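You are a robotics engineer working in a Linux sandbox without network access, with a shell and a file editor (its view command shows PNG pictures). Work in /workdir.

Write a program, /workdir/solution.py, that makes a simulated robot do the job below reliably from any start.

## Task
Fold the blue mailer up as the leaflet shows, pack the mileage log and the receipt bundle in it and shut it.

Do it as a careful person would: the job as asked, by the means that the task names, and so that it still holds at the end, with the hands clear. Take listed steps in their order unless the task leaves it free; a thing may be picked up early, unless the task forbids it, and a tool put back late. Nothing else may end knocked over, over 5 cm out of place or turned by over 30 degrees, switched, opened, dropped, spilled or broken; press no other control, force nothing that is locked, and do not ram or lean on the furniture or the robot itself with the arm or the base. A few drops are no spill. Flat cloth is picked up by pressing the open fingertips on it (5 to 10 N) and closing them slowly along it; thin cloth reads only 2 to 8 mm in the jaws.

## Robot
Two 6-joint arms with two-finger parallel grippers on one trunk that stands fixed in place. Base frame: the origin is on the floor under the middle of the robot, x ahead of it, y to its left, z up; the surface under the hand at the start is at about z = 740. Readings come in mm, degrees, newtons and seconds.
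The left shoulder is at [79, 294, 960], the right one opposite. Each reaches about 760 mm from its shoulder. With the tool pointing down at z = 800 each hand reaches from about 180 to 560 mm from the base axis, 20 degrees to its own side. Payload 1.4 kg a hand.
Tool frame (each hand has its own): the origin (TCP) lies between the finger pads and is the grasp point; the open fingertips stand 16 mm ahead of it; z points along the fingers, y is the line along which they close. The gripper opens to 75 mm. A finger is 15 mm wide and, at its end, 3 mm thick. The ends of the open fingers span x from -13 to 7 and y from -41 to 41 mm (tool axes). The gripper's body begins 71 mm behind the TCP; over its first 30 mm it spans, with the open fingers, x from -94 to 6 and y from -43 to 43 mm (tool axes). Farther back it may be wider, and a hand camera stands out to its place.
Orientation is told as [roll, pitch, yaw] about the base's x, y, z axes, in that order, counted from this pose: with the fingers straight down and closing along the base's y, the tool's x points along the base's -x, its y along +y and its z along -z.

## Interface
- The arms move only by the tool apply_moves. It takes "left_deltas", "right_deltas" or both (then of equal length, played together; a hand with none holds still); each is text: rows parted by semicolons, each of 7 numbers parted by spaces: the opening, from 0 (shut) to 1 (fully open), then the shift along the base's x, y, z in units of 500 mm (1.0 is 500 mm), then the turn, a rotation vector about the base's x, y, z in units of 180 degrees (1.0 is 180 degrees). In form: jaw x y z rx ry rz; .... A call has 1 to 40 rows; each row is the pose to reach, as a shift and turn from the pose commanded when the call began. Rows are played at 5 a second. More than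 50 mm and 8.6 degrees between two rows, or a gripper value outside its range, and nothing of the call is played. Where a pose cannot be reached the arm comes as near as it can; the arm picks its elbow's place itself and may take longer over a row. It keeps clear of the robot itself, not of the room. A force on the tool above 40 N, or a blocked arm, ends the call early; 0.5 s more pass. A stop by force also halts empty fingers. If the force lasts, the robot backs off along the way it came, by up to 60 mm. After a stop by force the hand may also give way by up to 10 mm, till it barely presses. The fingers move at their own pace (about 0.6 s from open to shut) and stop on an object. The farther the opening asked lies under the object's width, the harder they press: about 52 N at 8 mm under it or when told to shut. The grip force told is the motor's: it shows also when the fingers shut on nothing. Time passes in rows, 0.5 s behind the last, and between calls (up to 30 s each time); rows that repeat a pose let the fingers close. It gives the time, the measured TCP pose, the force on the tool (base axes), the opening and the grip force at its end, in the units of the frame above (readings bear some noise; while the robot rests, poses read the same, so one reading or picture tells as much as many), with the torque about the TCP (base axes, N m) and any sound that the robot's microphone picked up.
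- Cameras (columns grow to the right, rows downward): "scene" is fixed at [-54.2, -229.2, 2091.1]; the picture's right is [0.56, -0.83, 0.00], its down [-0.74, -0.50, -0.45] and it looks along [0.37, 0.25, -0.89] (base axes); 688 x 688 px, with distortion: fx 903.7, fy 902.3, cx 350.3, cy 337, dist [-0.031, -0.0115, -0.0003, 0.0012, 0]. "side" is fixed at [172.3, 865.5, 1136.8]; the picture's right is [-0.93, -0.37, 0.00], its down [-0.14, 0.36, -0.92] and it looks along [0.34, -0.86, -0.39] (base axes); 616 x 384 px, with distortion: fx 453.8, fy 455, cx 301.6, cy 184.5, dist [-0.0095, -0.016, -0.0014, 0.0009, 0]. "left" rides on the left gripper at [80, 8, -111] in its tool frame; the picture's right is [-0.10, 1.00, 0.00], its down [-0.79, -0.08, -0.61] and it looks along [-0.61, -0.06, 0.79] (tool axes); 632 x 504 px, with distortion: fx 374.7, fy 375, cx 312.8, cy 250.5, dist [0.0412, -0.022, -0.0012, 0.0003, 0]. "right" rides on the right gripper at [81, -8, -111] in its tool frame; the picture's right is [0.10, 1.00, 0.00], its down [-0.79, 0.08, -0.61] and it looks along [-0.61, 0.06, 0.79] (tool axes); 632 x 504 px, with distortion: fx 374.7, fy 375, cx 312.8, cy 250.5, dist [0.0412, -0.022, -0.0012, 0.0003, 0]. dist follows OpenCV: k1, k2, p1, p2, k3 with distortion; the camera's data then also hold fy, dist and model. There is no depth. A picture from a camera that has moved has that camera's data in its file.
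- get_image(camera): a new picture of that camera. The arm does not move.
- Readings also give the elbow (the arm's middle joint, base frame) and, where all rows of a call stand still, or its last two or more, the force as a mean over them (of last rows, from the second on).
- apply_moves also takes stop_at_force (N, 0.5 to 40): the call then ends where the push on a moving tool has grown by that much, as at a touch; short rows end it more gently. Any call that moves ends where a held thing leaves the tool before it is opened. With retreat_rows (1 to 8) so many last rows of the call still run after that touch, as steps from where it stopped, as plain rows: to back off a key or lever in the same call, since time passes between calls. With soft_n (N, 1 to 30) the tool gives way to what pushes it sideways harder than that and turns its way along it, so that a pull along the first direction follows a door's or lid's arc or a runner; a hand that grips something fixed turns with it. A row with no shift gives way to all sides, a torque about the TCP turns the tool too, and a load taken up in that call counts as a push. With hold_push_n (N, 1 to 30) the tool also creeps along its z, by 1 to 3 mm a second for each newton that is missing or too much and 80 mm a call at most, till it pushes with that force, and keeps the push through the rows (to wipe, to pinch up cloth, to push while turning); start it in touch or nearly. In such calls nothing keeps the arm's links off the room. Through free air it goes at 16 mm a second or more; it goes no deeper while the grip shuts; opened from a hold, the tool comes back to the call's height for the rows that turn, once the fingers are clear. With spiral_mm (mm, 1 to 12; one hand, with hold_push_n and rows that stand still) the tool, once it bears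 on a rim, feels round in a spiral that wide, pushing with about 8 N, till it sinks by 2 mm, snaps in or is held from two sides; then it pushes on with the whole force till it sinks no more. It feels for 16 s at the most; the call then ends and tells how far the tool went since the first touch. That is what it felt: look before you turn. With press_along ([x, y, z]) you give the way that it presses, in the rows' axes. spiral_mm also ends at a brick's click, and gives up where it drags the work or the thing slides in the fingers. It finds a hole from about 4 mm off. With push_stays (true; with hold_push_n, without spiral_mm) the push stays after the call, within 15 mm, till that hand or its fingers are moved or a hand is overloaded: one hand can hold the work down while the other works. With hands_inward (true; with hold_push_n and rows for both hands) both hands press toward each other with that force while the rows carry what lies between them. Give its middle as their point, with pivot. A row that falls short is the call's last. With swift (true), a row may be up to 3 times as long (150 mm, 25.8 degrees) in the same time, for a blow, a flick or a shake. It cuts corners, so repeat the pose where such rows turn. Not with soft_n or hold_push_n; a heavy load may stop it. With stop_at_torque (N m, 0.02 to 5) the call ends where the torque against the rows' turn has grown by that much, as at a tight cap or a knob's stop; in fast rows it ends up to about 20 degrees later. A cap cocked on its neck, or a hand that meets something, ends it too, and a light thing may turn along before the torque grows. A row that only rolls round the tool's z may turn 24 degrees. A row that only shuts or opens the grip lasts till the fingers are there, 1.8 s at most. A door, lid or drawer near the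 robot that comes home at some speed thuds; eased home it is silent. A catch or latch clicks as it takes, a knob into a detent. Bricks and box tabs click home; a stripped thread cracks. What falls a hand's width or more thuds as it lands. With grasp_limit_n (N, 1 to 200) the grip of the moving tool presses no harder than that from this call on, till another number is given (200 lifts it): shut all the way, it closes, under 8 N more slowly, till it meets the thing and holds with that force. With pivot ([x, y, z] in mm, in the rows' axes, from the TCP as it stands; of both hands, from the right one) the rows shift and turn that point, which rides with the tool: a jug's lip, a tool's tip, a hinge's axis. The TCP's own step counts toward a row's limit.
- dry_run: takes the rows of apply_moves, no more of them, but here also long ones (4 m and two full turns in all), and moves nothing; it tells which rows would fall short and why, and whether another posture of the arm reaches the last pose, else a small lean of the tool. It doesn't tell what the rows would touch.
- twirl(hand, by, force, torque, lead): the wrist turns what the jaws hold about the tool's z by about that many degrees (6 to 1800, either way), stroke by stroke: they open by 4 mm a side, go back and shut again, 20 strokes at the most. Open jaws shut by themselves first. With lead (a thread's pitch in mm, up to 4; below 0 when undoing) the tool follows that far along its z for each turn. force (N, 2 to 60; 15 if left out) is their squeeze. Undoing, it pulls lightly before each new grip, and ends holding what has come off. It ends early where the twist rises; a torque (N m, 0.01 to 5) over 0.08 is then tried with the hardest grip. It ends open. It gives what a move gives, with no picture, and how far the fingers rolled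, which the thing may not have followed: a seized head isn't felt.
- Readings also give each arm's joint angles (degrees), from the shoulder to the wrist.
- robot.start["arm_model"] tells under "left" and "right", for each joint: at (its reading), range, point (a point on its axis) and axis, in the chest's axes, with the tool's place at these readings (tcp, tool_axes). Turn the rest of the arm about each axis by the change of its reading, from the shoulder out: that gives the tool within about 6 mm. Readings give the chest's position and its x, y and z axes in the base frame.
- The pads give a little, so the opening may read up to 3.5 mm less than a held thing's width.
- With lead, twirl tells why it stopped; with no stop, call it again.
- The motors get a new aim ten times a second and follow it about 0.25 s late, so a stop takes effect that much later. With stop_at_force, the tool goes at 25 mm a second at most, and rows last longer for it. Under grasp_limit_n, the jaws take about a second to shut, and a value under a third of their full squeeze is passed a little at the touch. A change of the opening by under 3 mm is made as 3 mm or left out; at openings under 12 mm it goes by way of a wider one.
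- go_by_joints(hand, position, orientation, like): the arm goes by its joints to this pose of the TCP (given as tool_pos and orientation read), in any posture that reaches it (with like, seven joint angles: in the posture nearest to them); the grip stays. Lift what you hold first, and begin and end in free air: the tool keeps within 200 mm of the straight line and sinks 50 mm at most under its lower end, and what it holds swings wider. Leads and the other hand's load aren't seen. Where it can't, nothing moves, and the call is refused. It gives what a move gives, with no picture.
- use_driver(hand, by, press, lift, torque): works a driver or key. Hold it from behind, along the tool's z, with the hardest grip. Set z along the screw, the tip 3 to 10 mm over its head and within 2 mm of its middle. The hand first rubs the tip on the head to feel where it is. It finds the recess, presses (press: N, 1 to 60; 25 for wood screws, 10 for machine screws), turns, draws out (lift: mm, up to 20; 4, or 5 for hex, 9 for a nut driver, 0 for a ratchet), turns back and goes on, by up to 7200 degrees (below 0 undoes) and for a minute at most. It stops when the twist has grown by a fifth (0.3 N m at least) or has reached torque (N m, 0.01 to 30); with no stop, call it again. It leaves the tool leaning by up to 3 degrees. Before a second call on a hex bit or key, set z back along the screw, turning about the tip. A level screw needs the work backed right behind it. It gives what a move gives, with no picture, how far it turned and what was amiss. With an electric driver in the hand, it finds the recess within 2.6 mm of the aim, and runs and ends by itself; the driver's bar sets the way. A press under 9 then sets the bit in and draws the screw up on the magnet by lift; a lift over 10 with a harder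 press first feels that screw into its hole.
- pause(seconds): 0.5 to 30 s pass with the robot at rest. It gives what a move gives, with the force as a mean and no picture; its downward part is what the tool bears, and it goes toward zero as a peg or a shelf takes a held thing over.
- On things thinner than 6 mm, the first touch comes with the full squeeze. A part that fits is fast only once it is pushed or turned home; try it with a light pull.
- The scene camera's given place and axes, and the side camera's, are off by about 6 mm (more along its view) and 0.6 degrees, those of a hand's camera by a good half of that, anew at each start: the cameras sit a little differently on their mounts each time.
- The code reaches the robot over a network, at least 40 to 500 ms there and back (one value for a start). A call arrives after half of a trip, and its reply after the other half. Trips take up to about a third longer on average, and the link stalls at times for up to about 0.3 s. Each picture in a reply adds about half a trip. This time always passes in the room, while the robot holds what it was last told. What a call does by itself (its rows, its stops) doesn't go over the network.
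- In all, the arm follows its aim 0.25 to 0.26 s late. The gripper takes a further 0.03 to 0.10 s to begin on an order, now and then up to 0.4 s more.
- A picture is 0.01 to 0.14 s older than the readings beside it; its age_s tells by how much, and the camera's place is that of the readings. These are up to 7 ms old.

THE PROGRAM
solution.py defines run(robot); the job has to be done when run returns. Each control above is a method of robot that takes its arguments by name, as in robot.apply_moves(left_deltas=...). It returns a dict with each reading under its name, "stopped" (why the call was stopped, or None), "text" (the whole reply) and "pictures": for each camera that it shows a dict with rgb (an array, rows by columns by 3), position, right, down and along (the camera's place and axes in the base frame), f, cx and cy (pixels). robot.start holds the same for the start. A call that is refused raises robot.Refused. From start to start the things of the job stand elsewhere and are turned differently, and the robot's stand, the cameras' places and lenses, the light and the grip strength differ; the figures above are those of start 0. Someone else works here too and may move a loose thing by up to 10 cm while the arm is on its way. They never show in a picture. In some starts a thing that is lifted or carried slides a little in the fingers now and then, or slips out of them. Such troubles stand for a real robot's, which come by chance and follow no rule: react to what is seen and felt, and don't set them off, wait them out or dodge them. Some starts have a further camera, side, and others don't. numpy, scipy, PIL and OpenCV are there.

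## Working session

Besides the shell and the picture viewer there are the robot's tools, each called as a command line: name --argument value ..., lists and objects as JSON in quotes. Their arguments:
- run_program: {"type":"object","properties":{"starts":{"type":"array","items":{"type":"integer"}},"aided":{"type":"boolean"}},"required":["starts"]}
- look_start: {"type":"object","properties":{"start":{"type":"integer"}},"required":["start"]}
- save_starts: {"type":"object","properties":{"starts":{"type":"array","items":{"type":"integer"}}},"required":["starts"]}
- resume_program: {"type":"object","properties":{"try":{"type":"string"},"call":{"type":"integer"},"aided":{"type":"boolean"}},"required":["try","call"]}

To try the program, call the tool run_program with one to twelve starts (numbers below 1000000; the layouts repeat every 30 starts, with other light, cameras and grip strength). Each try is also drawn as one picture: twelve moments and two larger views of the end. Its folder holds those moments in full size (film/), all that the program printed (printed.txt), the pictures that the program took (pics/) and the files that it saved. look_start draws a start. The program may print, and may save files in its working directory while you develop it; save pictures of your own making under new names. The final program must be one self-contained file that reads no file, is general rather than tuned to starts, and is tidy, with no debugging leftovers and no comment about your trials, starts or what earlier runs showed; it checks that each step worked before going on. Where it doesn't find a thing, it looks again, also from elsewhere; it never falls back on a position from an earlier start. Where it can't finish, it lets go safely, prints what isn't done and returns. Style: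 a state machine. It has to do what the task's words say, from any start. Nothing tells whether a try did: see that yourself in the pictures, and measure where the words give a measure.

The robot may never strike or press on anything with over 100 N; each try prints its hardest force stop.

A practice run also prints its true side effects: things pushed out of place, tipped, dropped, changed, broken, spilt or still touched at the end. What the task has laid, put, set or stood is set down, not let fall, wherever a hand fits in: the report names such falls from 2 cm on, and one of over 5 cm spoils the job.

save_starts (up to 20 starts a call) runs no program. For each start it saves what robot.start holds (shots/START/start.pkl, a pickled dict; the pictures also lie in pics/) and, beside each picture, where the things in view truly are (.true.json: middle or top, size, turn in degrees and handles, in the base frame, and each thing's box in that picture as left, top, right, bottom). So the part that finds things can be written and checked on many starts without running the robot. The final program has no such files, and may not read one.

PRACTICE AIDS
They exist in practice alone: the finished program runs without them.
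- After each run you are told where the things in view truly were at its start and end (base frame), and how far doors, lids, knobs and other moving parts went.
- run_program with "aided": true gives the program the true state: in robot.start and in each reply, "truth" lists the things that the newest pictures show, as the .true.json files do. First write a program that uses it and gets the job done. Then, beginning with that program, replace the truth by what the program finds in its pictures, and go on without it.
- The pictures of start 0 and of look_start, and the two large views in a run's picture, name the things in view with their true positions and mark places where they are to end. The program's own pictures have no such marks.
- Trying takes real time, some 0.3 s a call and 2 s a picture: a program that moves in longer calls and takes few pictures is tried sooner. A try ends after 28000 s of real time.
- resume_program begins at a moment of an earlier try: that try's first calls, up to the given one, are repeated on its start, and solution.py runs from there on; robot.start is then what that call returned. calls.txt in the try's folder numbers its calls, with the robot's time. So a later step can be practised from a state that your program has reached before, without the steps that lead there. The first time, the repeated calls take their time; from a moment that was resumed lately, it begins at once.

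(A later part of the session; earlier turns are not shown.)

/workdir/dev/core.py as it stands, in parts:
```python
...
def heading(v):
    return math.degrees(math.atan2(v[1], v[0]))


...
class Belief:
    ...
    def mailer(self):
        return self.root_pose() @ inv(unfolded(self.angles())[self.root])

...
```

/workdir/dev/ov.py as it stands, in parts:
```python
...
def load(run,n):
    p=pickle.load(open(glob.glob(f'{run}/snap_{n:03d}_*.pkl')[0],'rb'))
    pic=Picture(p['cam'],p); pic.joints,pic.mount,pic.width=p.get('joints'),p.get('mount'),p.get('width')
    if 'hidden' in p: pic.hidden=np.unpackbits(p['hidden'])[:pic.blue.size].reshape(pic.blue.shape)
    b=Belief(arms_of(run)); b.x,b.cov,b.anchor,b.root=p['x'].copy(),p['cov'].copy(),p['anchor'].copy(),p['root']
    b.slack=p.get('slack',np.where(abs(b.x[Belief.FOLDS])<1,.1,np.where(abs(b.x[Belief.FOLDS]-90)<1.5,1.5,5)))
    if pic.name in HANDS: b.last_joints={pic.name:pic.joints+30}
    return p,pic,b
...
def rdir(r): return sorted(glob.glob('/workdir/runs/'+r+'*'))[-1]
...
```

run_program --starts '[21,13,23,12]' --aided true

```text
start 21: the program ran to its end; ended at 944 s after 409 calls; force stops 0; side effects: none; picture: runs/092_start21/film.png
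truly, at the start (base frame, mm): blue mailer middle [259.0, 240.0, 741.0], turned -75.0 degrees; mileage log middle [419.0, -141.0, 752.0], turned 174.0 degrees; blue mailer inside top [262.0, 241.0, 743.0], turned -75.0 degrees; receipt bundle middle [437.0, -43.0, 752.0], turned 165.0 degrees; blue mailer back wall middle [330.0, 259.0, 741.0], turned to -0.0 degrees (shut 90.0, open 0.0); blue mailer left back ear middle [303.0, 355.0, 741.0], turned to 0.0 degrees (shut 90.0, open 0.0); blue mailer left outer wall middle [230.0, 347.0, 741.0], turned to -0.0 degrees (shut 90.0, open 0.0); blue mailer front wall middle [187.0, 221.0, 741.0], turned to 0.0 degrees (shut 90.0, open 0.0); blue mailer left wall top middle [222.0, 377.0, 741.0], turned to -0.0 degrees (shut 90.0, open 0.0); blue mailer left front ear middle [163.0, 318.0, 741.0], turned to -0.0 degrees (shut 90.0, open 0.0); blue mailer lid middle [400.0, 278.0, 741.0], turned to -0.0 degrees (shut 90.0, open 0.0); blue mailer left lid wing middle [376.0, 366.0, 741.0], turned to 0.0 degrees (shut 90.0, open 0.0); blue mailer left inner wall middle [214.0, 406.0, 741.0], turned to -0.0 degrees (shut 90.0, open 0.0); blue mailer right back ear middle [354.0, 162.0, 741.0], turned to 0.0 degrees (shut 90.0, open 0.0); blue mailer right outer wall middle [287.0, 132.0, 741.0], turned to -0.0 degrees (shut 90.0, open 0.0); blue mailer right front ear middle [214.0, 124.0, 741.0], turned to -0.0 degrees (shut 90.0, open 0.0)
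truly, at the end (base frame, mm): blue mailer left wall top middle [390.0, 212.0, 796.0], turned to 92.4 degrees (shut 90.0, open 0.0); blue mailer left outer wall middle [389.0, 215.0, 769.0], turned to 89.5 degrees (shut 90.0, open 0.0); blue mailer left inner wall middle [390.0, 208.0, 770.0], turned to 86.8 degrees (shut 90.0, open 0.0); blue mailer lid middle [403.0, 132.0, 794.0], turned to 91.5 degrees (shut 90.0, open 0.0); blue mailer front wall middle [356.0, 125.0, 769.0], turned to 89.1 degrees (shut 90.0, open 0.0); blue mailer tuck flap middle [359.0, 125.0, 768.0], turned to 88.0 degrees (shut 90.0, open 0.0); blue mailer back wall middle [448.0, 140.0, 769.0], turned to 91.4 degrees (shut 90.0, open 0.0); records tray middle [428.0, -92.0, 745.0], turned 170.0 degrees; blue mailer right wall top middle [415.0, 53.0, 796.0], turned to 93.9 degrees (shut 90.0, open 0.0); blue mailer right inner wall middle [414.0, 57.0, 769.0], turned to 85.3 degrees (shut 90.0, open 0.0); blue mailer right outer wall middle [416.0, 50.0, 769.0], turned to 89.5 degrees (shut 90.0, open 0.0)
truly, parts that move: blue mailer back wall turns from 90 (shut) to 0 (open) degrees: -0 at the start, -0.5 to 156 on the way, 91.4 at the end; blue mailer left back ear turns from 90 (shut) to 0 (open) degrees: 0 at the start, -64.1 to 153.6 on the way, 89.4 at the end; blue mailer left outer wall turns from 90 (shut) to 0 (open) degrees: -0 at the start, -2.9 to 90.5 on the way, 89.5 at the end; blue mailer front wall turns from 90 (shut) to 0 (open) degrees: 0 at the start, 0 to 105.8 on the way, 89.1 at the end; blue mailer left wall top turns from 90 (shut) to 0 (open) degrees: -0 at the start, -0.5 to 99.3 on the way, 92.4 at the end; blue mailer left front ear turns from 90 (shut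) to 0 (open) degrees: -0 at the start, -0 to 157.9 on the way, 89.4 at the end; blue mailer lid turns from 90 (shut) to 0 (open) degrees: -0 at the start, -2.6 to 91.5 on the way, 91.5 at the end; blue mailer left lid wing turns from 90 (shut) to 0 (open) degrees: 0 at the start, 0 to 159.6 on the way, 92.2 at the end

start 13: the program ran to its end; ended at 837 s after 379 calls; force stops 0; side effects: none; picture: runs/092_start13/film.png
truly, at the start (base frame, mm): blue mailer middle [295.0, 96.0, 741.0], turned -113.0 degrees; mileage log middle [427.0, -276.0, 752.0], turned 10.0 degrees; blue mailer inside top [298.0, 94.0, 743.0], turned -113.0 degrees; receipt bundle middle [438.0, -375.0, 752.0], turned 1.0 degrees; blue mailer right outer wall middle [251.0, -6.0, 741.0], turned to -0.0 degrees (shut 90.0, open 0.0); blue mailer right wall top middle [239.0, -35.0, 741.0], turned to -0.0 degrees (shut 90.0, open 0.0); blue mailer right back ear middle [322.0, -25.0, 741.0], turned to 0.0 degrees (shut 90.0, open 0.0); blue mailer right front ear middle [189.0, 33.0, 741.0], turned to -0.0 degrees (shut 90.0, open 0.0); blue mailer back wall middle [363.0, 66.0, 741.0], turned to -0.0 degrees (shut 90.0, open 0.0); blue mailer front wall middle [227.0, 125.0, 741.0], turned to 0.0 degrees (shut 90.0, open 0.0); blue mailer right inner wall middle [227.0, -62.0, 741.0], turned to -0.0 degrees (shut 90.0, open 0.0); blue mailer right lid wing middle [393.0, -46.0, 741.0], turned to 0.0 degrees (shut 90.0, open 0.0); blue mailer lid middle [429.0, 38.0, 741.0], turned to -0.0 degrees (shut 90.0, open 0.0); blue mailer left outer wall middle [339.0, 198.0, 741.0], turned to -0.0 degrees (shut 90.0, open 0.0); blue mailer left back ear middle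 [401.0, 159.0, 741.0], turned to 0.0 degrees (shut 90.0, open 0.0); blue mailer left front ear middle [268.0, 216.0, 741.0], turned to -0.0 degrees (shut 90.0, open 0.0)
truly, at the end (base frame, mm): blue mailer middle [392.0, 135.0, 741.0], turned -81.0 degrees; mileage log middle [403.0, 140.0, 751.0], turned 98.0 degrees; receipt bundle middle [396.0, 138.0, 767.0], turned 101.0 degrees; records tray middle [432.0, -326.0, 745.0], turned 6.0 degrees; blue mailer left wall top middle [380.0, 214.0, 797.0], turned to 89.8 degrees (shut 90.0, open 0.0); blue mailer left outer wall middle [380.0, 217.0, 769.0], turned to 89.5 degrees (shut 90.0, open 0.0); blue mailer left lid wing middle [383.0, 205.0, 775.0], turned to 93.5 degrees (shut 90.0, open 0.0); blue mailer lid middle [393.0, 135.0, 794.0], turned to 91.5 degrees (shut 90.0, open 0.0); blue mailer front wall middle [346.0, 128.0, 769.0], turned to 89.1 degrees (shut 90.0, open 0.0); blue mailer tuck flap middle [349.0, 128.0, 768.0], turned to 88.0 degrees (shut 90.0, open 0.0); blue mailer back wall middle [438.0, 142.0, 769.0], turned to 91.4 degrees (shut 90.0, open 0.0); blue mailer right wall top middle [404.0, 55.0, 796.0], turned to 94.8 degrees (shut 90.0, open 0.0); blue mailer right lid wing middle [404.0, 65.0, 775.0], turned to 93.0 degrees (shut 90.0, open 0.0); blue mailer right inner wall middle [404.0, 59.0, 769.0], turned to 84.5 degrees (shut 90.0, open 0.0); blue mailer right front ear middle [378.0, 52.0, 768.0], turned to 89.4 degrees (shut 90.0, open 0.0); blue mailer right outer wall middle [405.0, 52.0, 769.0], turned to 89.5 degrees (shut 90.0, open 0.0)
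truly, parts that move: blue mailer right outer wall turns from 90 (shut) to 0 (open) degrees: -0 at the start, -1.2 to 90.4 on the way, 89.5 at the end; blue mailer right wall top turns from 90 (shut) to 0 (open) degrees: -0 at the start, -0 to 96.3 on the way, 94.8 at the end; blue mailer right back ear turns from 90 (shut) to 0 (open) degrees: 0 at the start, -51.6 to 151.9 on the way, 89.4 at the end; blue mailer right front ear turns from 90 (shut) to 0 (open) degrees: -0 at the start, -0 to 159.5 on the way, 89.4 at the end; blue mailer back wall turns from 90 (shut) to 0 (open) degrees: -0 at the start, -0.2 to 153 on the way, 91.4 at the end; blue mailer front wall turns from 90 (shut) to 0 (open) degrees: 0 at the start, 0 to 104.8 on the way, 89.1 at the end; blue mailer right inner wall turns from 90 (shut) to 0 (open) degrees: -0 at the start, -0.1 to 108.9 on the way, 84.5 at the end; blue mailer right lid wing turns from 90 (shut) to 0 (open) degrees: 0 at the start, 0 to 157.2 on the way, 93 at the end

start 23: the program ran to its end; ended at 1026 s after 430 calls; force stops 0; side effects: none; picture: runs/092_start23/film.png
truly, at the start (base frame, mm): blue mailer middle [269.0, 270.0, 741.0], turned -62.0 degrees; mileage log middle [300.0, -77.0, 752.0], turned 20.0 degrees; blue mailer inside top [273.0, 272.0, 743.0], turned -62.0 degrees; receipt bundle middle [327.0, -173.0, 752.0], turned 11.0 degrees; records tray middle [314.0, -125.0, 745.0], turned 16.0 degrees; blue mailer right inner wall middle [349.0, 118.0, 741.0], turned to -0.0 degrees (shut 90.0, open 0.0); blue mailer right front ear middle [251.0, 148.0, 741.0], turned to -0.0 degrees (shut 90.0, open 0.0); blue mailer right wall top middle [335.0, 144.0, 741.0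], turned to -0.0 degrees (shut 90.0, open 0.0); blue mailer back wall middle [335.0, 304.0, 741.0], turned to -0.0 degrees (shut 90.0, open 0.0); blue mailer right outer wall middle [320.0, 171.0, 741.0], turned to -0.0 degrees (shut 90.0, open 0.0); blue mailer front wall middle [204.0, 236.0, 741.0], turned to 0.0 degrees (shut 90.0, open 0.0); blue mailer left outer wall middle [218.0, 368.0, 741.0], turned to -0.0 degrees (shut 90.0, open 0.0); blue mailer left back ear middle [287.0, 392.0, 741.0], turned to 0.0 degrees (shut 90.0, open 0.0); blue mailer left front ear middle [159.0, 325.0, 741.0], turned to -0.0 degrees (shut 90.0, open 0.0); blue mailer left wall top middle [204.0, 396.0, 741.0], turned to -0.0 degrees (shut 90.0, open 0.0); blue mailer right back ear middle [380.0, 215.0, 741.0], turned to 0.0 degrees (shut 90.0, open 0.0)
truly, at the end (base frame, mm): blue mailer middle [378.0, 153.0, 741.0], turned -91.0 degrees; mileage log middle [300.0, -77.0, 752.0], turned 20.0 degrees; blue mailer inside top [382.0, 153.0, 743.0], turned -91.0 degrees; receipt bundle middle [327.0, -173.0, 752.0], turned 11.0 degrees; blue mailer left lid wing middle [428.0, 244.0, 841.0], turned to -0.0 degrees (shut 90.0, open 0.0); blue mailer left wall top middle [379.0, 234.0, 796.0], turned to 91.8 degrees (shut 90.0, open 0.0); blue mailer left front ear middle [352.0, 234.0, 768.0], turned to 89.4 degrees (shut 90.0, open 0.0); blue mailer left outer wall middle [379.0, 237.0, 769.0], turned to 89.5 degrees (shut 90.0, open 0.0); blue mailer left inner wall middle [378.0, 230.0, 770.0], turned to 87.5 degrees (shut 90.0, open 0.0); blue mailer tuck flap middle [429.0, 153.0, 910.0], turned to 1.2 degrees (shut 90.0, open 0.0); blue mailer lid middle [427.0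, 153.0, 841.0], turned to -1.5 degrees (shut 90.0, open 0.0); blue mailer front wall middle [331.0, 154.0, 769.0], turned to 89.8 degrees (shut 90.0, open 0.0); blue mailer back wall middle [424.0, 153.0, 769.0], turned to 89.2 degrees (shut 90.0, open 0.0); records tray middle [314.0, -125.0, 745.0], turned 16.0 degrees; mailer leaflet middle [628.0, 324.0, 873.0], turned -81.0 degrees; blue mailer right wall top middle [377.0, 73.0, 796.0], turned to 93.9 degrees (shut 90.0, open 0.0)
truly, parts that move: blue mailer right inner wall turns from 90 (shut) to 0 (open) degrees: -0 at the start, -0 to 109.4 on the way, 85.4 at the end; blue mailer right front ear turns from 90 (shut) to 0 (open) degrees: -0 at the start, -0 to 158 on the way, 89.4 at the end; blue mailer right wall top turns from 90 (shut) to 0 (open) degrees: -0 at the start, -0 to 99.2 on the way, 93.9 at the end; blue mailer back wall turns from 90 (shut) to 0 (open) degrees: -0 at the start, -0.3 to 156 on the way, 89.2 at the end; blue mailer right outer wall turns from 90 (shut) to 0 (open) degrees: -0 at the start, -1.3 to 90.5 on the way, 89.5 at the end; blue mailer front wall turns from 90 (shut) to 0 (open) degrees: 0 at the start, 0 to 106.3 on the way, 89.8 at the end; blue mailer left outer wall turns from 90 (shut) to 0 (open) degrees: -0 at the start, -3.3 to 90.5 on the way, 89.5 at the end; blue mailer left back ear turns from 90 (shut) to 0 (open) degrees: 0 at the start, -63.7 to 157.2 on the way, 89.9 at the end

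start 12: the program ran to its end; ended at 943 s after 370 calls; force stops 0; side effects: none; picture: runs/092_start12/film.png
truly, at the start (base frame, mm): blue mailer middle [392.0, 59.0, 741.0], turned -96.0 degrees; mileage log middle [505.0, -246.0, 752.0], turned 102.0 degrees; blue mailer inside top [396.0, 59.0, 743.0], turned -96.0 degrees; receipt bundle middle [605.0, -232.0, 752.0], turned 93.0 degrees; blue mailer front wall middle [319.0, 67.0, 741.0], turned to 0.0 degrees (shut 90.0, open 0.0); blue mailer left front ear middle [331.0, 166.0, 741.0], turned to -0.0 degrees (shut 90.0, open 0.0); blue mailer left outer wall middle [405.0, 170.0, 741.0], turned to -0.0 degrees (shut 90.0, open 0.0); blue mailer left wall top middle [408.0, 200.0, 741.0], turned to -0.0 degrees (shut 90.0, open 0.0); blue mailer right front ear middle [309.0, -32.0, 741.0], turned to -0.0 degrees (shut 90.0, open 0.0); blue mailer left inner wall middle [411.0, 230.0, 741.0], turned to -0.0 degrees (shut 90.0, open 0.0); blue mailer back wall middle [466.0, 51.0, 741.0], turned to -0.0 degrees (shut 90.0, open 0.0); blue mailer left back ear middle [475.0, 150.0, 741.0], turned to 0.0 degrees (shut 90.0, open 0.0); blue mailer right outer wall middle [380.0, -51.0, 741.0], turned to -0.0 degrees (shut 90.0, open 0.0); blue mailer right wall top middle [377.0, -82.0, 741.0], turned to -0.0 degrees (shut 90.0, open 0.0); blue mailer right back ear middle [453.0, -48.0, 741.0], turned to 0.0 degrees (shut 90.0, open 0.0); blue mailer right inner wall middle [373.0, -112.0, 741.0], turned to -0.0 degrees (shut 90.0, open 0.0)
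truly, at the end (base frame, mm): blue mailer middle [383.0, 140.0, 741.0], turned -80.0 degrees; mileage log middle [393.0, 137.0, 751.0], turned 103.0 degrees; blue mailer inside top [387.0, 140.0, 743.0], turned -80.0 degrees; receipt bundle middle [385.0, 147.0, 767.0], turned -80.0 degrees; blue mailer left wall top middle [369.0, 219.0, 796.0], turned to 93.1 degrees (shut 90.0, open 0.0); blue mailer left outer wall middle [369.0, 222.0, 769.0], turned to 89.5 degrees (shut 90.0, open 0.0); blue mailer left inner wall middle [370.0, 215.0, 769.0], turned to 86.2 degrees (shut 90.0, open 0.0); blue mailer left lid wing middle [373.0, 209.0, 775.0], turned to 96.6 degrees (shut 90.0, open 0.0); blue mailer lid middle [384.0, 140.0, 794.0], turned to 91.5 degrees (shut 90.0, open 0.0); blue mailer front wall middle [337.0, 131.0, 769.0], turned to 89.1 degrees (shut 90.0, open 0.0); blue mailer tuck flap middle [340.0, 132.0, 768.0], turned to 88.0 degrees (shut 90.0, open 0.0); blue mailer back wall middle [429.0, 148.0, 769.0], turned to 91.4 degrees (shut 90.0, open 0.0); records tray middle [555.0, -239.0, 745.0], turned 98.0 degrees; blue mailer right wall top middle [397.0, 61.0, 796.0], turned to 94.8 degrees (shut 90.0, open 0.0); blue mailer right lid wing middle [397.0, 70.0, 775.0], turned to 91.9 degrees (shut 90.0, open 0.0); blue mailer right inner wall middle [397.0, 64.0, 769.0], turned to 84.5 degrees (shut 90.0, open 0.0)
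truly, parts that move: blue mailer front wall turns from 90 (shut) to 0 (open) degrees: 0 at the start, -0.1 to 105.6 on the way, 89.1 at the end; blue mailer left front ear turns from 90 (shut) to 0 (open) degrees: -0 at the start, -0.2 to 156 on the way, 89.4 at the end; blue mailer left outer wall turns from 90 (shut) to 0 (open) degrees: -0 at the start, -2.6 to 90.5 on the way, 89.5 at the end; blue mailer left wall top turns from 90 (shut) to 0 (open) degrees: -0 at the start, -1.4 to 99.2 on the way, 93.1 at the end; blue mailer right front ear turns from 90 (shut) to 0 (open) degrees: -0 at the start, -0 to 159.5 on the way, 89.4 at the end; blue mailer left inner wall turns from 90 (shut) to 0 (open) degrees: -0 at the start, -0.2 to 108.3 on the way, 86.2 at the end; blue mailer back wall turns from 90 (shut) to 0 (open) degrees: -0 at the start, -0.7 to 155.1 on the way, 91.4 at the end; blue mailer left back ear turns from 90 (shut) to 0 (open) degrees: 0 at the start, -61.6 to 158.5 on the way, 89.4 at the end
```

```bash
cd /workdir; cat > ll <<'E'
#!/bin/bash
# short log: troubles and one line of steps
n=$(ls -d /workdir/runs/* | tail -1 | sed 's/.*runs\///; s/_.*//'); n=${1:-$n}
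for d in /workdir/runs/${n}_*; do echo "== $(basename $d)"; grep -v '^CP\|^  look\|^  File\|^    \|: LEFT' $d/log.txt | sed -E 's/\.0([],])/\1/g' | awk '/^\[TROUBLE/{print "";print;next} /^\[/{printf "%s%s ",$1,substr($2,3);next} /heard: click/{printf "(click %s) ",$2;next} {print "";print}' | grep -v '^$' | cut -c1-${W:-260}; done
E
chmod +x ll; ./ll
```

```text
== 092_start12
[bw]158 [fw]202 [lears]268 [lraise]300 [rbw]311 (click 351.3) [llock]361 [rears]445 [rraise]479 (click 555.5) [rlock]568 [log]630 
!! bundle work work>work>pack>pick call 237 snap 53
[TROUBLE] t=646 box [331, 134, 742] -4 tilt 0 fw=89 bw=89 l=-2 low=90 lwt=93 liw=86 row=90 rwt=95
Trouble in trying to pack the receipt bundle: the fingers do not have the receipt bundle
[bundle]696 [rwing]745 [tuck]776 [lwing]842 [shut]942 
The mailer is folded, packed and shut.
== 092_start13
[bw]141 [fw]178 [lears]237 [lraise]263 [rbw]273 (click 313.0) [llock]326 [rears]400 [rraise]428 (click 467.4) [rlock]478 
!! log work work>work>pack>pick call 213 snap 47
[TROUBLE] t=509 box [346, 139, 742] -3 tilt 0 fw=90 bw=89 low=90 lwt=90 row=90 rwt=95 riw=84
Trouble in trying to pack the mileage log: the fingers do not have the mileage log
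[log]545 [bundle]575 [rwing]616 [tuck]640 [lwing]695 
!! shut work work>work call 343 snap 81
[TROUBLE] t=767 box [398, 136, 741] 8 tilt 0 fw=90 bw=90 l=-1 tf=55 llw=94 low=90 lwt=90 rlw=93 row=90 rwt=95 riw=84
Trouble in trying to shut the lid: the check fails
[shut]836 
The mailer is folded, packed and shut.
== 092_start21
[bw]142 [fw]180 [lears]239 [lraise]265 [rbw]274 (click 313.5) [llock]323 [rears]398 [rraise]426 (click 473.3) [rlock]485 [log]537 [bundle]571 [rwing]611 [tuck]638 [lwing]692 
!! shut work work>work call 354 snap 83
[TROUBLE] t=781 box [394, 137, 741] 10 tilt 0 fw=89 bw=91 l=92 tf=88 low=90 lwt=92 liw=87 row=90 rwt=94 riw=85
Trouble in trying to shut the lid: the check fails
!! shut work work>work call 372 snap 89
[TROUBLE] t=835 box [395, 136, 741] 10 tilt 0 fw=89 bw=91 l=92 tf=88 low=90 lwt=92 liw=87 row=90 rwt=94 riw=85
Trouble in trying to shut the lid: the check fails
!! shut work work>work call 390 snap 95
[TROUBLE] t=890 box [398, 135, 741] 10 tilt 0 fw=89 bw=91 l=92 tf=88 low=90 lwt=92 liw=87 row=90 rwt=94 riw=85
Trouble in trying to shut the lid: the check fails
[shut]944 
The mailer is folded, packed and shut.
== 092_start23
[bw]155 [fw]194 [lears]255 [lraise]282 [rbw]292 (click 328.1) [llock]337 
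!! rears take_hold take_hold>hold_left_wall>look>look call 149 snap 34
[TROUBLE] t=365 box [401, 230, 741] -6 tilt 0 fw=89 bw=89 l=-1 tf=1 lfe=89 low=90 lwt=93 liw=86 rbe=-27
Trouble in trying to turn in the right ears: the scene camera does not show the mailer where it should be
[rears]444 [rraise]474 (click 514.9) 
   >> 516.4 ["right hand out of reach, approached as far as the arm can: row 1 (row 1: the arm can't take that pose from this posture; short by 0.0 mm and 3.0 degre"]
!! rlock work work>work>lock_wall>press_wall_top>grip>move call 216 snap 50
[TROUBLE] t=516 box [380, 149, 741] -1 tilt 0 fw=90 bw=89 l=-1 lfe=89 low=90 lwt=91 liw=89 rfe=89 row=90 rwt=83 riw=97
Trouble in trying to lock the right side: a move was cut short: out of reach
!! rlock work work>work call 267 snap 55
[TROUBLE] t=637 box [379, 156, 741] -1 tilt 0 fw=90 bw=89 lfe=90 low=90 lwt=92 liw=88 rfe=89 row=90 rwt=85 riw=94
Trouble in trying to lock the right side: the check fails
!! rlock work work>work call 317 snap 60
[TROUBLE] t=760 box [379, 158, 741] 0 tilt 0 fw=90 bw=89 lfe=90 low=90 lwt=93 liw=88 rfe=89 row=90 rwt=95 riw=84
Trouble in trying to lock the right side: the check fails
!! rlock work work>work call 367 snap 65
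[TROUBLE] t=884 box [379, 159, 741] 0 tilt 0 fw=90 bw=89 lfe=90 low=90 lwt=93 liw=87 rfe=89 row=90 rwt=95 riw=84
Trouble in trying to lock the right side: the check fails
!! rlock work work>work call 417 snap 70
[TROUBLE] t=1006 box [378, 160, 741] 0 tilt 0 fw=90 lfe=90 low=90 lwt=94 liw=87 rfe=89 rbe=89 row=90 rwt=95 riw=85
Trouble in trying to lock the right side: the check fails
Not done: lock the right side, pack the mileage log, pack the receipt bundle, fold the right wing, fold the tuck flap, fold the left wing, shut the lid
```

```bash
cd /workdir; export S='s/\.0([],])/\1/g; s/(lfe|lbe|rfe|rbe|low|lwt|liw|row|rwt|riw)=[0-9]+ //g'; W=200 ./lg 092 > /tmp/l; sed -n '/092_start13/,/092_start21/p' /tmp/l | sed -n '/\[lwing/,$p' | grep look; sed -n '/092_start21/,/092_start23/p' /tmp/l| sed -n '/\[lwing/,$p' | grep look; sed -n '/092_start12/,/092_start13/p' /tmp/l| sed -n '/\[lwing/,$p' | grep look; sed -n '/092_start23/,$p' /tmp/l| sed -n '/\[llock/,/rlock/p' | cut -c1-180; cat dev/ov.py; cat dev/sheet.py
```

```text
  look 78 scene 95/96 at [392.5 135.3 741.5] 8 tilt 0 fw=90 bw=91 tf=57 llw=93 rlw=91 | TRUE box [395, 138, 741] 9 tilt 0 fw=90 bw=90 tf=58 llw=94 rlw=93 
  look 79 right 59/81 at [391.2 140.4 741.5] 9 tilt 0 fw=88 bw=90 l=90 tf=83 llw=93 rlw=90 | TRUE box [395, 138, 741] 9 tilt 0 fw=90 bw=90 tf=58 llw=94 rlw=93 | ERR l+90 tf+26
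  look 80 right 50/55 at [393.9 139.2 741.5] 7 tilt 0 fw=89 bw=89 tf=90 llw=92 rlw=90 | TRUE box [398, 136, 741] 8 tilt 0 fw=90 bw=90 l=-1 tf=55 llw=94 rlw=93 | ERR tf+35
  look 85 right 54/58 at [393.9 139.3 741.5] 7 tilt 0 fw=87 bw=89 tf=90 llw=92 rlw=90 | TRUE box [398, 136, 741] 8 tilt 0 fw=90 bw=90 l=-1 tf=55 llw=94 rlw=93 | ERR tf+35
  look 86 left 57/89 at [396.6 137.3 741.5] 7 tilt 0 fw=87 bw=88 l=3 tf=96 llw=95 rlw=90 | TRUE box [398, 136, 741] 8 tilt 0 bw=90 l=-1 tf=55 llw=94 rlw=93 | ERR tf+41
  look 95 right 67/76 at [392.  137.4 741.5] 8 tilt 0 fw=86 bw=92 l=86 tf=86 llw=95 rlw=90 | TRUE box [392, 135, 741] 9 tilt 0 fw=89 bw=91 l=92 tf=88 llw=94 rlw=93 
  look 72 scene 68/79 at [393.9 134.4 741.5] 9 tilt 0 fw=90 bw=91 tf=64 llw=91 rlw=92 | TRUE box [397, 137, 741] 9 tilt 0 fw=90 bw=90 tf=64 llw=92 rlw=95 
  look 73 right 38/58 at [390.8 131.5 741.5] 7 tilt 0 fw=90 bw=89 l=3 tf=64 llw=92 rlw=92 | TRUE box [397, 137, 741] 9 tilt 0 fw=90 bw=90 tf=64 llw=92 rlw=95 
  look 74 left 72/85 at [391.6 132.  741.5] 8 tilt 0 fw=92 bw=89 tf=66 llw=91 rlw=92 | TRUE box [397, 137, 741] 9 tilt 0 bw=90 tf=64 llw=92 rlw=95 
  look 82 right 64/101 at [389.5 132.  741.5] 8 tilt 0 fw=92 bw=91 l=82 tf=90 llw=91 rlw=93 | TRUE box [394, 137, 741] 10 tilt 0 fw=89 bw=91 l=92 tf=88 llw=92 rlw=95 | ERR l-10
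  look 87 right 56/85 at [389.6 132.5 741.5] 8 tilt 0 fw=91 bw=91 l=83 tf=90 llw=91 rlw=93 | TRUE box [394, 137, 741] 10 tilt 0 fw=89 bw=91 l=92 tf=88 | ERR l-8
  look 88 right 52/70 at [390.7 131.5 741.5] 8 tilt 0 fw=91 bw=92 l=85 tf=92 llw=91 rlw=93 | TRUE box [395, 136, 741] 10 tilt 0 fw=89 bw=91 l=92 tf=88 
  look 93 right 50/68 at [390.3 131.3 741.5] 8 tilt 0 fw=90 bw=93 l=90 tf=92 llw=91 rlw=93 | TRUE box [395, 136, 741] 10 tilt 0 fw=89 bw=91 l=92 tf=88 
  look 94 right 51/71 at [394.5 134.  741.5] 9 tilt 0 fw=88 bw=93 l=84 tf=90 llw=91 rlw=93 | TRUE box [398, 135, 741] 10 tilt 0 fw=89 bw=91 l=92 tf=88 | ERR l-7
  look 99 right 30/42 at [393.9 131.1 741.5] 8 tilt 0 fw=89 bw=94 l=90 tf=91 llw=91 rlw=93 | TRUE box [398, 135, 741] 10 tilt 0 fw=89 bw=91 l=92 tf=88 
  look 100 right 34/46 at [399.5 131.9 741.5] 8 tilt 0 fw=88 bw=94 l=90 tf=90 llw=91 rlw=93 | TRUE box [402, 132, 741] 9 tilt 0 fw=89 bw=91 l=92 tf=88 
  look 78 scene 143/149 at [393.4 136.6 741.5] 9 tilt 0 fw=91 bw=91 tf=65 llw=96 rlw=90 | TRUE box [388, 137, 741] 9 tilt 0 fw=90 bw=90 tf=63 llw=97 rlw=92 
  look 79 right 49/57 at [388.3 142.7 741.5] 9 tilt 0 fw=88 bw=89 tf=65 llw=97 rlw=89 | TRUE box [388, 137, 741] 9 tilt 0 fw=90 bw=90 tf=63 llw=97 rlw=92 
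  look 80 left 72/77 at [392.7 137.8 741.5] 9 tilt 0 fw=90 bw=90 tf=64 llw=97 rlw=89 | TRUE box [388, 137, 741] 9 tilt 0 tf=63 llw=97 rlw=92 
  look 89 right 76/82 at [388.8 141.6 741.5] 9 tilt 0 fw=87 bw=92 l=86 tf=86 llw=97 rlw=89 | TRUE box [383, 140, 741] 10 tilt 0 fw=89 bw=91 l=92 tf=88 llw=97 rlw=92 
[llock] t=337 box [384, 232, 742] 3 tilt 0 fw=89 bw=90 row=1
  look 33 scene -/- at [333.8 250.1 741.5] -24 tilt 0 fw=89 bw=90 rbe=-24 | TRUE box [402, 230, 741] -6 tilt 0 fw=89 bw=89 l=-1 tf=1 
!! rears take_hold take_hold>hold_left_wall>look>look call 149 snap 34
[TROUBLE] t=365 box [401, 230, 741] -6 tilt 0 fw=89 bw=89 l=-1 tf=1 rbe=-27
Trouble in trying to turn in the right ears: the scene camera does not show the mailer where it should be
  look 39 left 83/93 at [389.9 228.7 741.5] -5 tilt 0 fw=87 bw=89 rbe=-26 | TRUE box [402, 227, 741] -6 tilt 0 fw=89 bw=89 l=-1 tf=1 rbe=-27 
  look 40 scene 142/153 at [363.4 254.2 741.5] -21 tilt 0 fw=89 bw=89 rbe=-26 | TRUE box [376, 252, 742] -22 tilt 0 fw=89 bw=89 l=-1 tf=1 rbe=-27 
  look 41 right 71/84 at [363.3 254.5 741.5] -21 tilt 0 fw=89 bw=88 rbe=-23 | TRUE box [376, 253, 742] -22 tilt 0 fw=89 bw=89 l=-1 rbe=-27 
  look 42 right 79/89 at [363.2 254.6 741.5] -21 tilt 0 fw=89 bw=88 | TRUE box [376, 253, 741] -22 tilt 0 fw=89 
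  look 43 right 61/81 at [363.2 254.7 741.5] -21 tilt 0 fw=89 bw=88 | TRUE box [376, 253, 741] -22 tilt 0 fw=89 bw=89 
  look 44 right 96/112 at [367.6 255.9 741.5] -21 tilt 0 fw=89 bw=88 | TRUE box [377, 253, 741] -22 tilt 0 fw=90 
[rears] t=444 box [377, 253, 741] -22 tilt 0 fw=90 bw=89 l=-1 tf=1 rbe=90
  look 46 scene 174/183 at [355.5 193.6 825.1] -8 tilt 19 fw=90 bw=88 | TRUE box [368, 192, 827] -9 tilt 19 fw=90 bw=89 l=-1 tf=1 
  look 47 right 73/84 at [355.9 194.3 824.5] -8 tilt 19 fw=90 bw=87 | TRUE box [368, 192, 827] -8 tilt 19 fw=90 bw=89 l=-1 
  look 48 right 131/161 at [367.1 150.9 741.5] -0 tilt 0 fw=89 bw=88 | TRUE box [378, 148, 742] -1 tilt 0 fw=90 bw=89 
[rraise] t=474 box [378, 148, 742] -1 tilt 0 fw=90 bw=89 l=-1 riw=1
   >> 506.7 ['stopped in row 1 (right hand): LEFT']
   >> 507.8 ['stopped in row 1 (right hand): LEFT']
   >> 514.9 ['heard: click']
   >> 516.4 ["right hand out of reach, approached as far as the arm can: row 1 (row 1: the arm can't take that pose from this posture; short by 0.0 mm and 3.0 degre"]
!! rlock work work>work>lock_wall>press_wall_top>grip>move call 216 snap 50
"""overlay of the stored belief, refitted, on snaps: ov.py run n1 n2 ..."""
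import sys,glob,pickle,cv2,numpy as np,os
from core import *
def arms_of(run):
    N=int(run.split('start')[-1]); st=pickle.load(open(sorted(glob.glob(run+'/state_*.pkl') or glob.glob(f'/workdir/runs/*start{N}/state_*.pkl'))[0],'rb'))[0]; return st['arms']
def load(run,n):
    p=pickle.load(open(glob.glob(f'{run}/snap_{n:03d}_*.pkl')[0],'rb'))
    pic=Picture(p['cam'],p); pic.joints,pic.mount,pic.width=p.get('joints'),p.get('mount'),p.get('width')
    if 'hidden' in p: pic.hidden=np.unpackbits(p['hidden'])[:pic.blue.size].reshape(pic.blue.shape)
    b=Belief(arms_of(run)); b.x,b.cov,b.anchor,b.root=p['x'].copy(),p['cov'].copy(),p['anchor'].copy(),p['root']
    b.slack=p.get('slack',np.where(abs(b.x[Belief.FOLDS])<1,.1,np.where(abs(b.x[Belief.FOLDS]-90)<1.5,1.5,5)))
    if pic.name in HANDS: b.last_joints={pic.name:pic.joints+30}
    return p,pic,b
def draw(pic,b,tag=''):
    e,_=b.edges(pic,b.camera(pic),b.mailer(),b.angles())
    im=np.ascontiguousarray(pic.rgb[...,::-1]); im=(255*(im/255.)**.8).astype(np.uint8); im[pic.hidden>0]=im[pic.hidden>0]*.6+[0,0,60]
    if len(e.panel):
        off,found=find_edges(pic.blue,e.pixels,e.normals,np.full(len(e.panel),4.))
        for u,ok in zip(e.pixels,found&(abs(off)<2)): cv2.circle(im,tuple(u.round().astype(int)),2,(0,255,0) if ok else (0,0,255),-1)
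    if pic.name in HANDS: im=np.ascontiguousarray(im[::-1,::-1])
    else:
        u=pic.project(put(inv(b.camera(pic)),b.mailer()[:3,3])); k=2.2
        im=cv2.warpAffine(im,np.array([[k,0,316-k*u[0]],[0,k,252-k*u[1]]]),(632,504),flags=cv2.INTER_CUBIC)
    cv2.putText(im,tag,(4,18),0,.55,(0,0,0),3);cv2.putText(im,tag,(4,18),0,.55,(0,255,255),1); return im
def show(ims,cols=3,w=520):
    ims=[cv2.resize(i,(w,int(w*.8)),interpolation=cv2.INTER_AREA) for i in ims]; cols=min(cols,len(ims))
    while len(ims)%cols: ims.append(ims[0]*0)
    cv2.imwrite('/workdir/pics/v.png',np.vstack([np.hstack(ims[i:i+cols]) for i in range(0,len(ims),cols)]))
def rdir(r): return sorted(glob.glob('/workdir/runs/'+r+'*'))[-1]
if __name__=='__main__':
    ims=[]
    for a in sys.argv[1:]:
        if ':' in a: r,a=a.split(':'); run=rdir(r)
        p,pic,b=load(run,int(a)); b,(d,m)=b.after(pic,25); ims.append(draw(pic,b,f'{a} {p["cam"]} {m}/{d} {p["tag"]}'))
    show(ims)
import sys,glob,pickle,cv2,numpy as np,os
def sheet(run,cams=None,sel=None,cols=3,w=632,out='/workdir/pics/v.png',crop=True):
    sys.path.insert(0,'/workdir/dev'); from lib import camT,proj,ap,inv
    ims=[]
    for f in sorted(glob.glob(run+'/snap_*.pkl')):
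        n=int(os.path.basename(f).split('_')[1]); 
        if sel and not(sel[0]<=n<=sel[1]): continue
        p=pickle.load(open(f,'rb'))
        if cams and p['cam'] not in cams: continue
        im=np.ascontiguousarray(p['rgb'][...,::-1]); h=int(w*.8)
        if p['cam'] in('left','right'): im=cv2.resize(im[::-1,::-1],(w,h),interpolation=cv2.INTER_AREA)
        else:
            c=np.array(p['truth']['blue mailer']['centre'])+[0,0,40] if 'blue mailer' in p['truth'] else np.array([320,130,780.])
            Pc=ap(inv(camT(p)),c); u=proj(p,Pc); half=230*p['f']/Pc[2]; k=w/2/half
            im=cv2.warpAffine(im,np.array([[k,0,w/2-k*u[0]],[0,k,h/2-k*u[1]]]),(w,h),flags=cv2.INTER_CUBIC)
        im=np.ascontiguousarray(im)
        im=(255*(im/255.)**.8).astype(np.uint8)
        cv2.putText(im,f"{n} {p['cam']} {p['tag']}",(4,18),0,.55,(0,0,0),3);cv2.putText(im,f"{n} {p['cam']} {p['tag']}",(4,18),0,.55,(0,255,255),1)
        ims.append(im)
    while len(ims)%cols: ims.append(ims[0]*0)
    cv2.imwrite(out,np.vstack([np.hstack(ims[i:i+cols]) for i in range(0,len(ims),cols)]))
if __name__=='__main__':
    import argparse; a=argparse.ArgumentParser(); a.add_argument('-r',default=None); a.add_argument('-c',default=''); a.add_argument('-s',type=int,nargs=2); a.add_argument('-n',type=int,default=3); a.add_argument('-w',type=int,default=500)
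    a=a.parse_args(); run=sorted(glob.glob('/workdir/runs/'+(a.r or '')+'*'))[-1]; print(run)
    sheet(run,a.c.split(',') if a.c else None,a.s,a.n,a.w)
```

```bash
cd /workdir/dev; python3 ov.py 092_start13:79 95 092_start21:73 82 092_start23:33 39; ls ../runs/092_start23/film
```

```text
00_0s.png
01_49s.png
02_112s.png
03_158s.png
04_233s.png
05_328s.png
06_444s.png
07_474s.png
08_576s.png
09_711s.png
10_884s.png
11_1026s.png
```

View /workdir/pics/v.png

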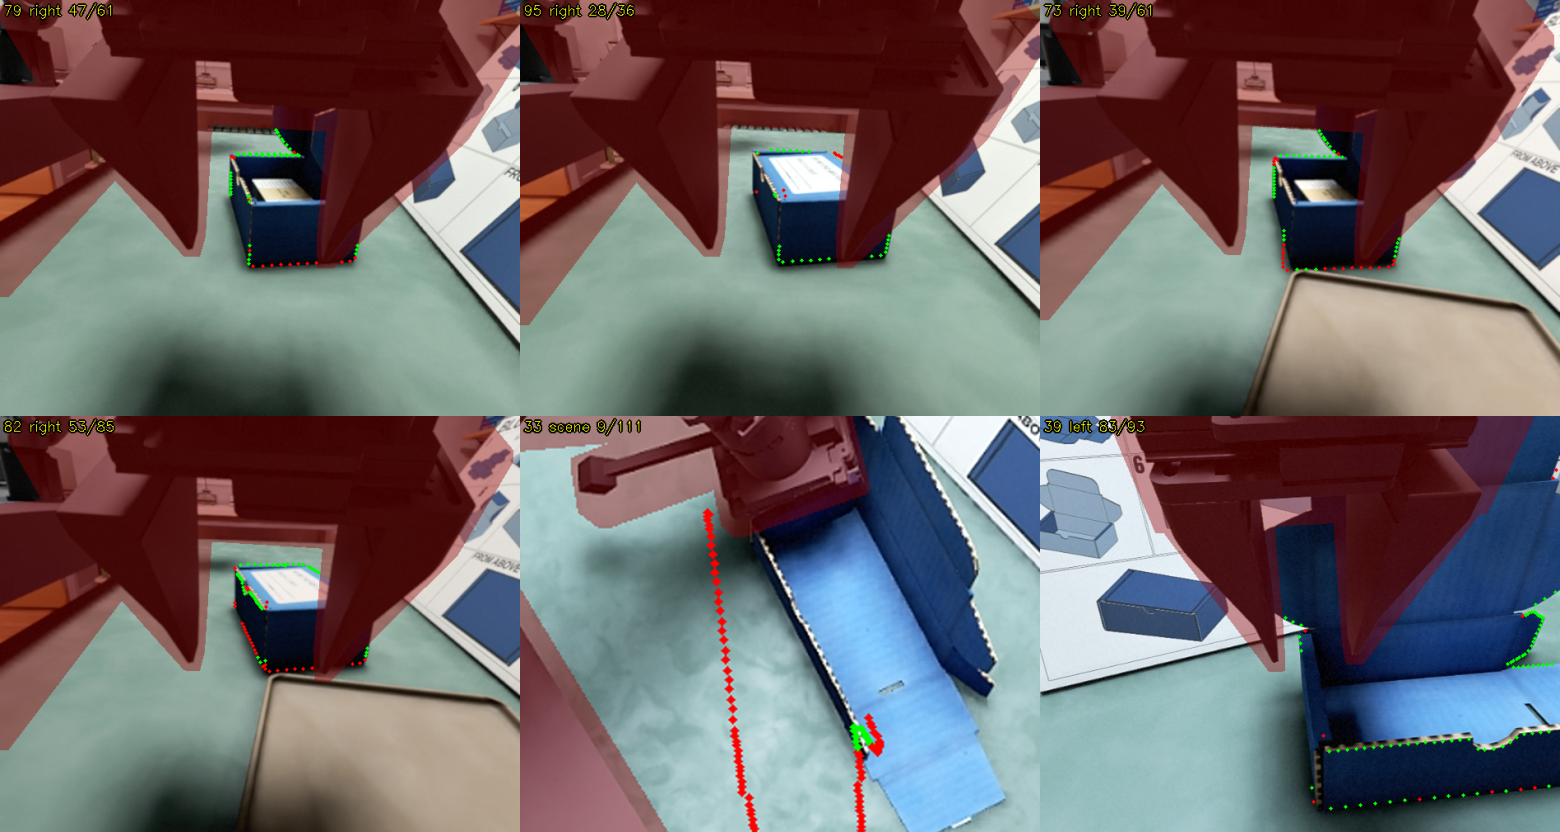

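```bash
cd /workdir/dev; python3 - <<'E'
from ov import *
np.set_printoptions(precision=1,suppress=True,linewidth=200)
for r,ns in (('092_start23',(33,40)),('092_start21',(33,)),('092_start12',(33,)),('092_start13',(33,))):
  for n in ns:
    p,pic,b=load(rdir(r),n); R=p['read']; 
    print(r,n,p['cam'],{k:R[k] for k in ('left_tool_pos','left_orientation','left_width','left_gripper_force','left_ft_force')},b.mailer()[:3,3],round(heading(b.mailer()[:3,0])),p['truth']['blue mailer']['centre'])
for r,n in (('092_start12',52),('092_start12',53),('092_start13',46),('092_start13',47)):
    p,pic,b=load(rdir(r),n); R=p['read']; print(r,n,p['cam'],{k:R[k] for k in ('right_tool_pos','right_orientation','right_width','right_gripper_force')},[(k,p['truth'][k]['centre'],p['truth'][k]['yaw']) for k in ('mileage log','receipt bundle')])
E
sed -n 138,153p ../runs/092_start23/calls.txt | tr '\n' '|'; cd ..; python3 dev/sheet.py -r 092_start23 -s 32 37 -n 3 -w 450
```

```text
092_start23 33 scene {'left_tool_pos': [381.0, 334.2, 784.2], 'left_orientation': [0.7, -22.5, -19.9], 'left_width': 0.0, 'left_gripper_force': 42.7, 'left_ft_force': [-1.8, -0.2, 1.2]} [340.5 251.3 740. ] -21 [402.0, 230.0, 741.0]
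092_start23 40 scene {'left_tool_pos': [385.8, 337.9, 788.1], 'left_orientation': [2.0, -22.3, -22.0], 'left_width': 8.6, 'left_gripper_force': 55.5, 'left_ft_force': [1.1, -0.8, 8.0]} [361.7 254.9 740. ] -21 [376.0, 252.0, 742.0]
092_start21 33 scene {'left_tool_pos': [366.3, 341.8, 779.7], 'left_orientation': [0.1, -17.0, -21.0], 'left_width': 8.9, 'left_gripper_force': 60.3, 'left_ft_force': [1.3, -0.8, 7.7]} [360.7 254.4 740. ] -21 [364.0, 256.0, 742.0]
092_start12 33 scene {'left_tool_pos': [357.8, 340.2, 780.4], 'left_orientation': [-0.8, -16.9, -23.8], 'left_width': 8.6, 'left_gripper_force': 58.2, 'left_ft_force': [0.0, 0.2, 9.1]} [361.5 255.4 740. ] -21 [357.0, 256.0, 742.0]
092_start13 33 scene {'left_tool_pos': [370.6, 339.1, 781.3], 'left_orientation': [1.1, -18.3, -25.4], 'left_width': 8.7, 'left_gripper_force': 57.8, 'left_ft_force': [0.1, -0.2, 8.8]} [361.4 253.4 740. ] -21 [367.0, 254.0, 742.0]
092_start12 52 right {'right_tool_pos': [599.1, -232.0, 834.4], 'right_orientation': [-10.1, -14.8, 92.0], 'right_width': 75.0, 'right_gripper_force': 0.0} [('mileage log', [340.0, 130.0, 751.0], 89.0), ('receipt bundle', [605.0, -232.0, 752.0], 93.0)]
092_start12 53 scene {'right_tool_pos': [596.0, -242.5, 837.3], 'right_orientation': [-9.9, -15.0, 92.1], 'right_width': 75.0, 'right_gripper_force': 0.1} [('mileage log', [340.0, 130.0, 751.0], 89.0), ('receipt bundle', [517.0, -257.0, 752.0], 91.0)]
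092_start13 46 right {'right_tool_pos': [426.5, -271.7, 827.8], 'right_orientation': [0.9, -16.7, 10.8], 'right_width': 74.9, 'right_gripper_force': 0.0} [('mileage log', [427.0, -276.0, 752.0], 10.0), ('receipt bundle', [438.0, -375.0, 752.0], 1.0)]
092_start13 47 scene {'right_tool_pos': [435.6, -274.9, 831.7], 'right_orientation': [0.6, -15.9, 11.1], 'right_width': 74.9, 'right_gripper_force': 0.1} [('mileage log', [411.0, -296.0, 752.0], 10.0), ('receipt bundle', [438.0, -375.0, 752.0], 1.0)]
138 343.4 s apply_moves|139 345.4 s apply_moves|140 347.1 s apply_moves|141 349.0 s apply_moves|142 355.2 s apply_moves|143 356.1 s go_by_joints|144 357.2 s apply_moves|145 359.8 s apply_moves|146 361.5 s apply_moves|147 363.3 s apply_moves|148 364.9 s apply_moves|149 365.1 s get_image|150 365.5 s get_image|151 365.9 s get_image|152 366.2 s get_image|153 366.5 s get_image|/workdir/runs/092_start23
```

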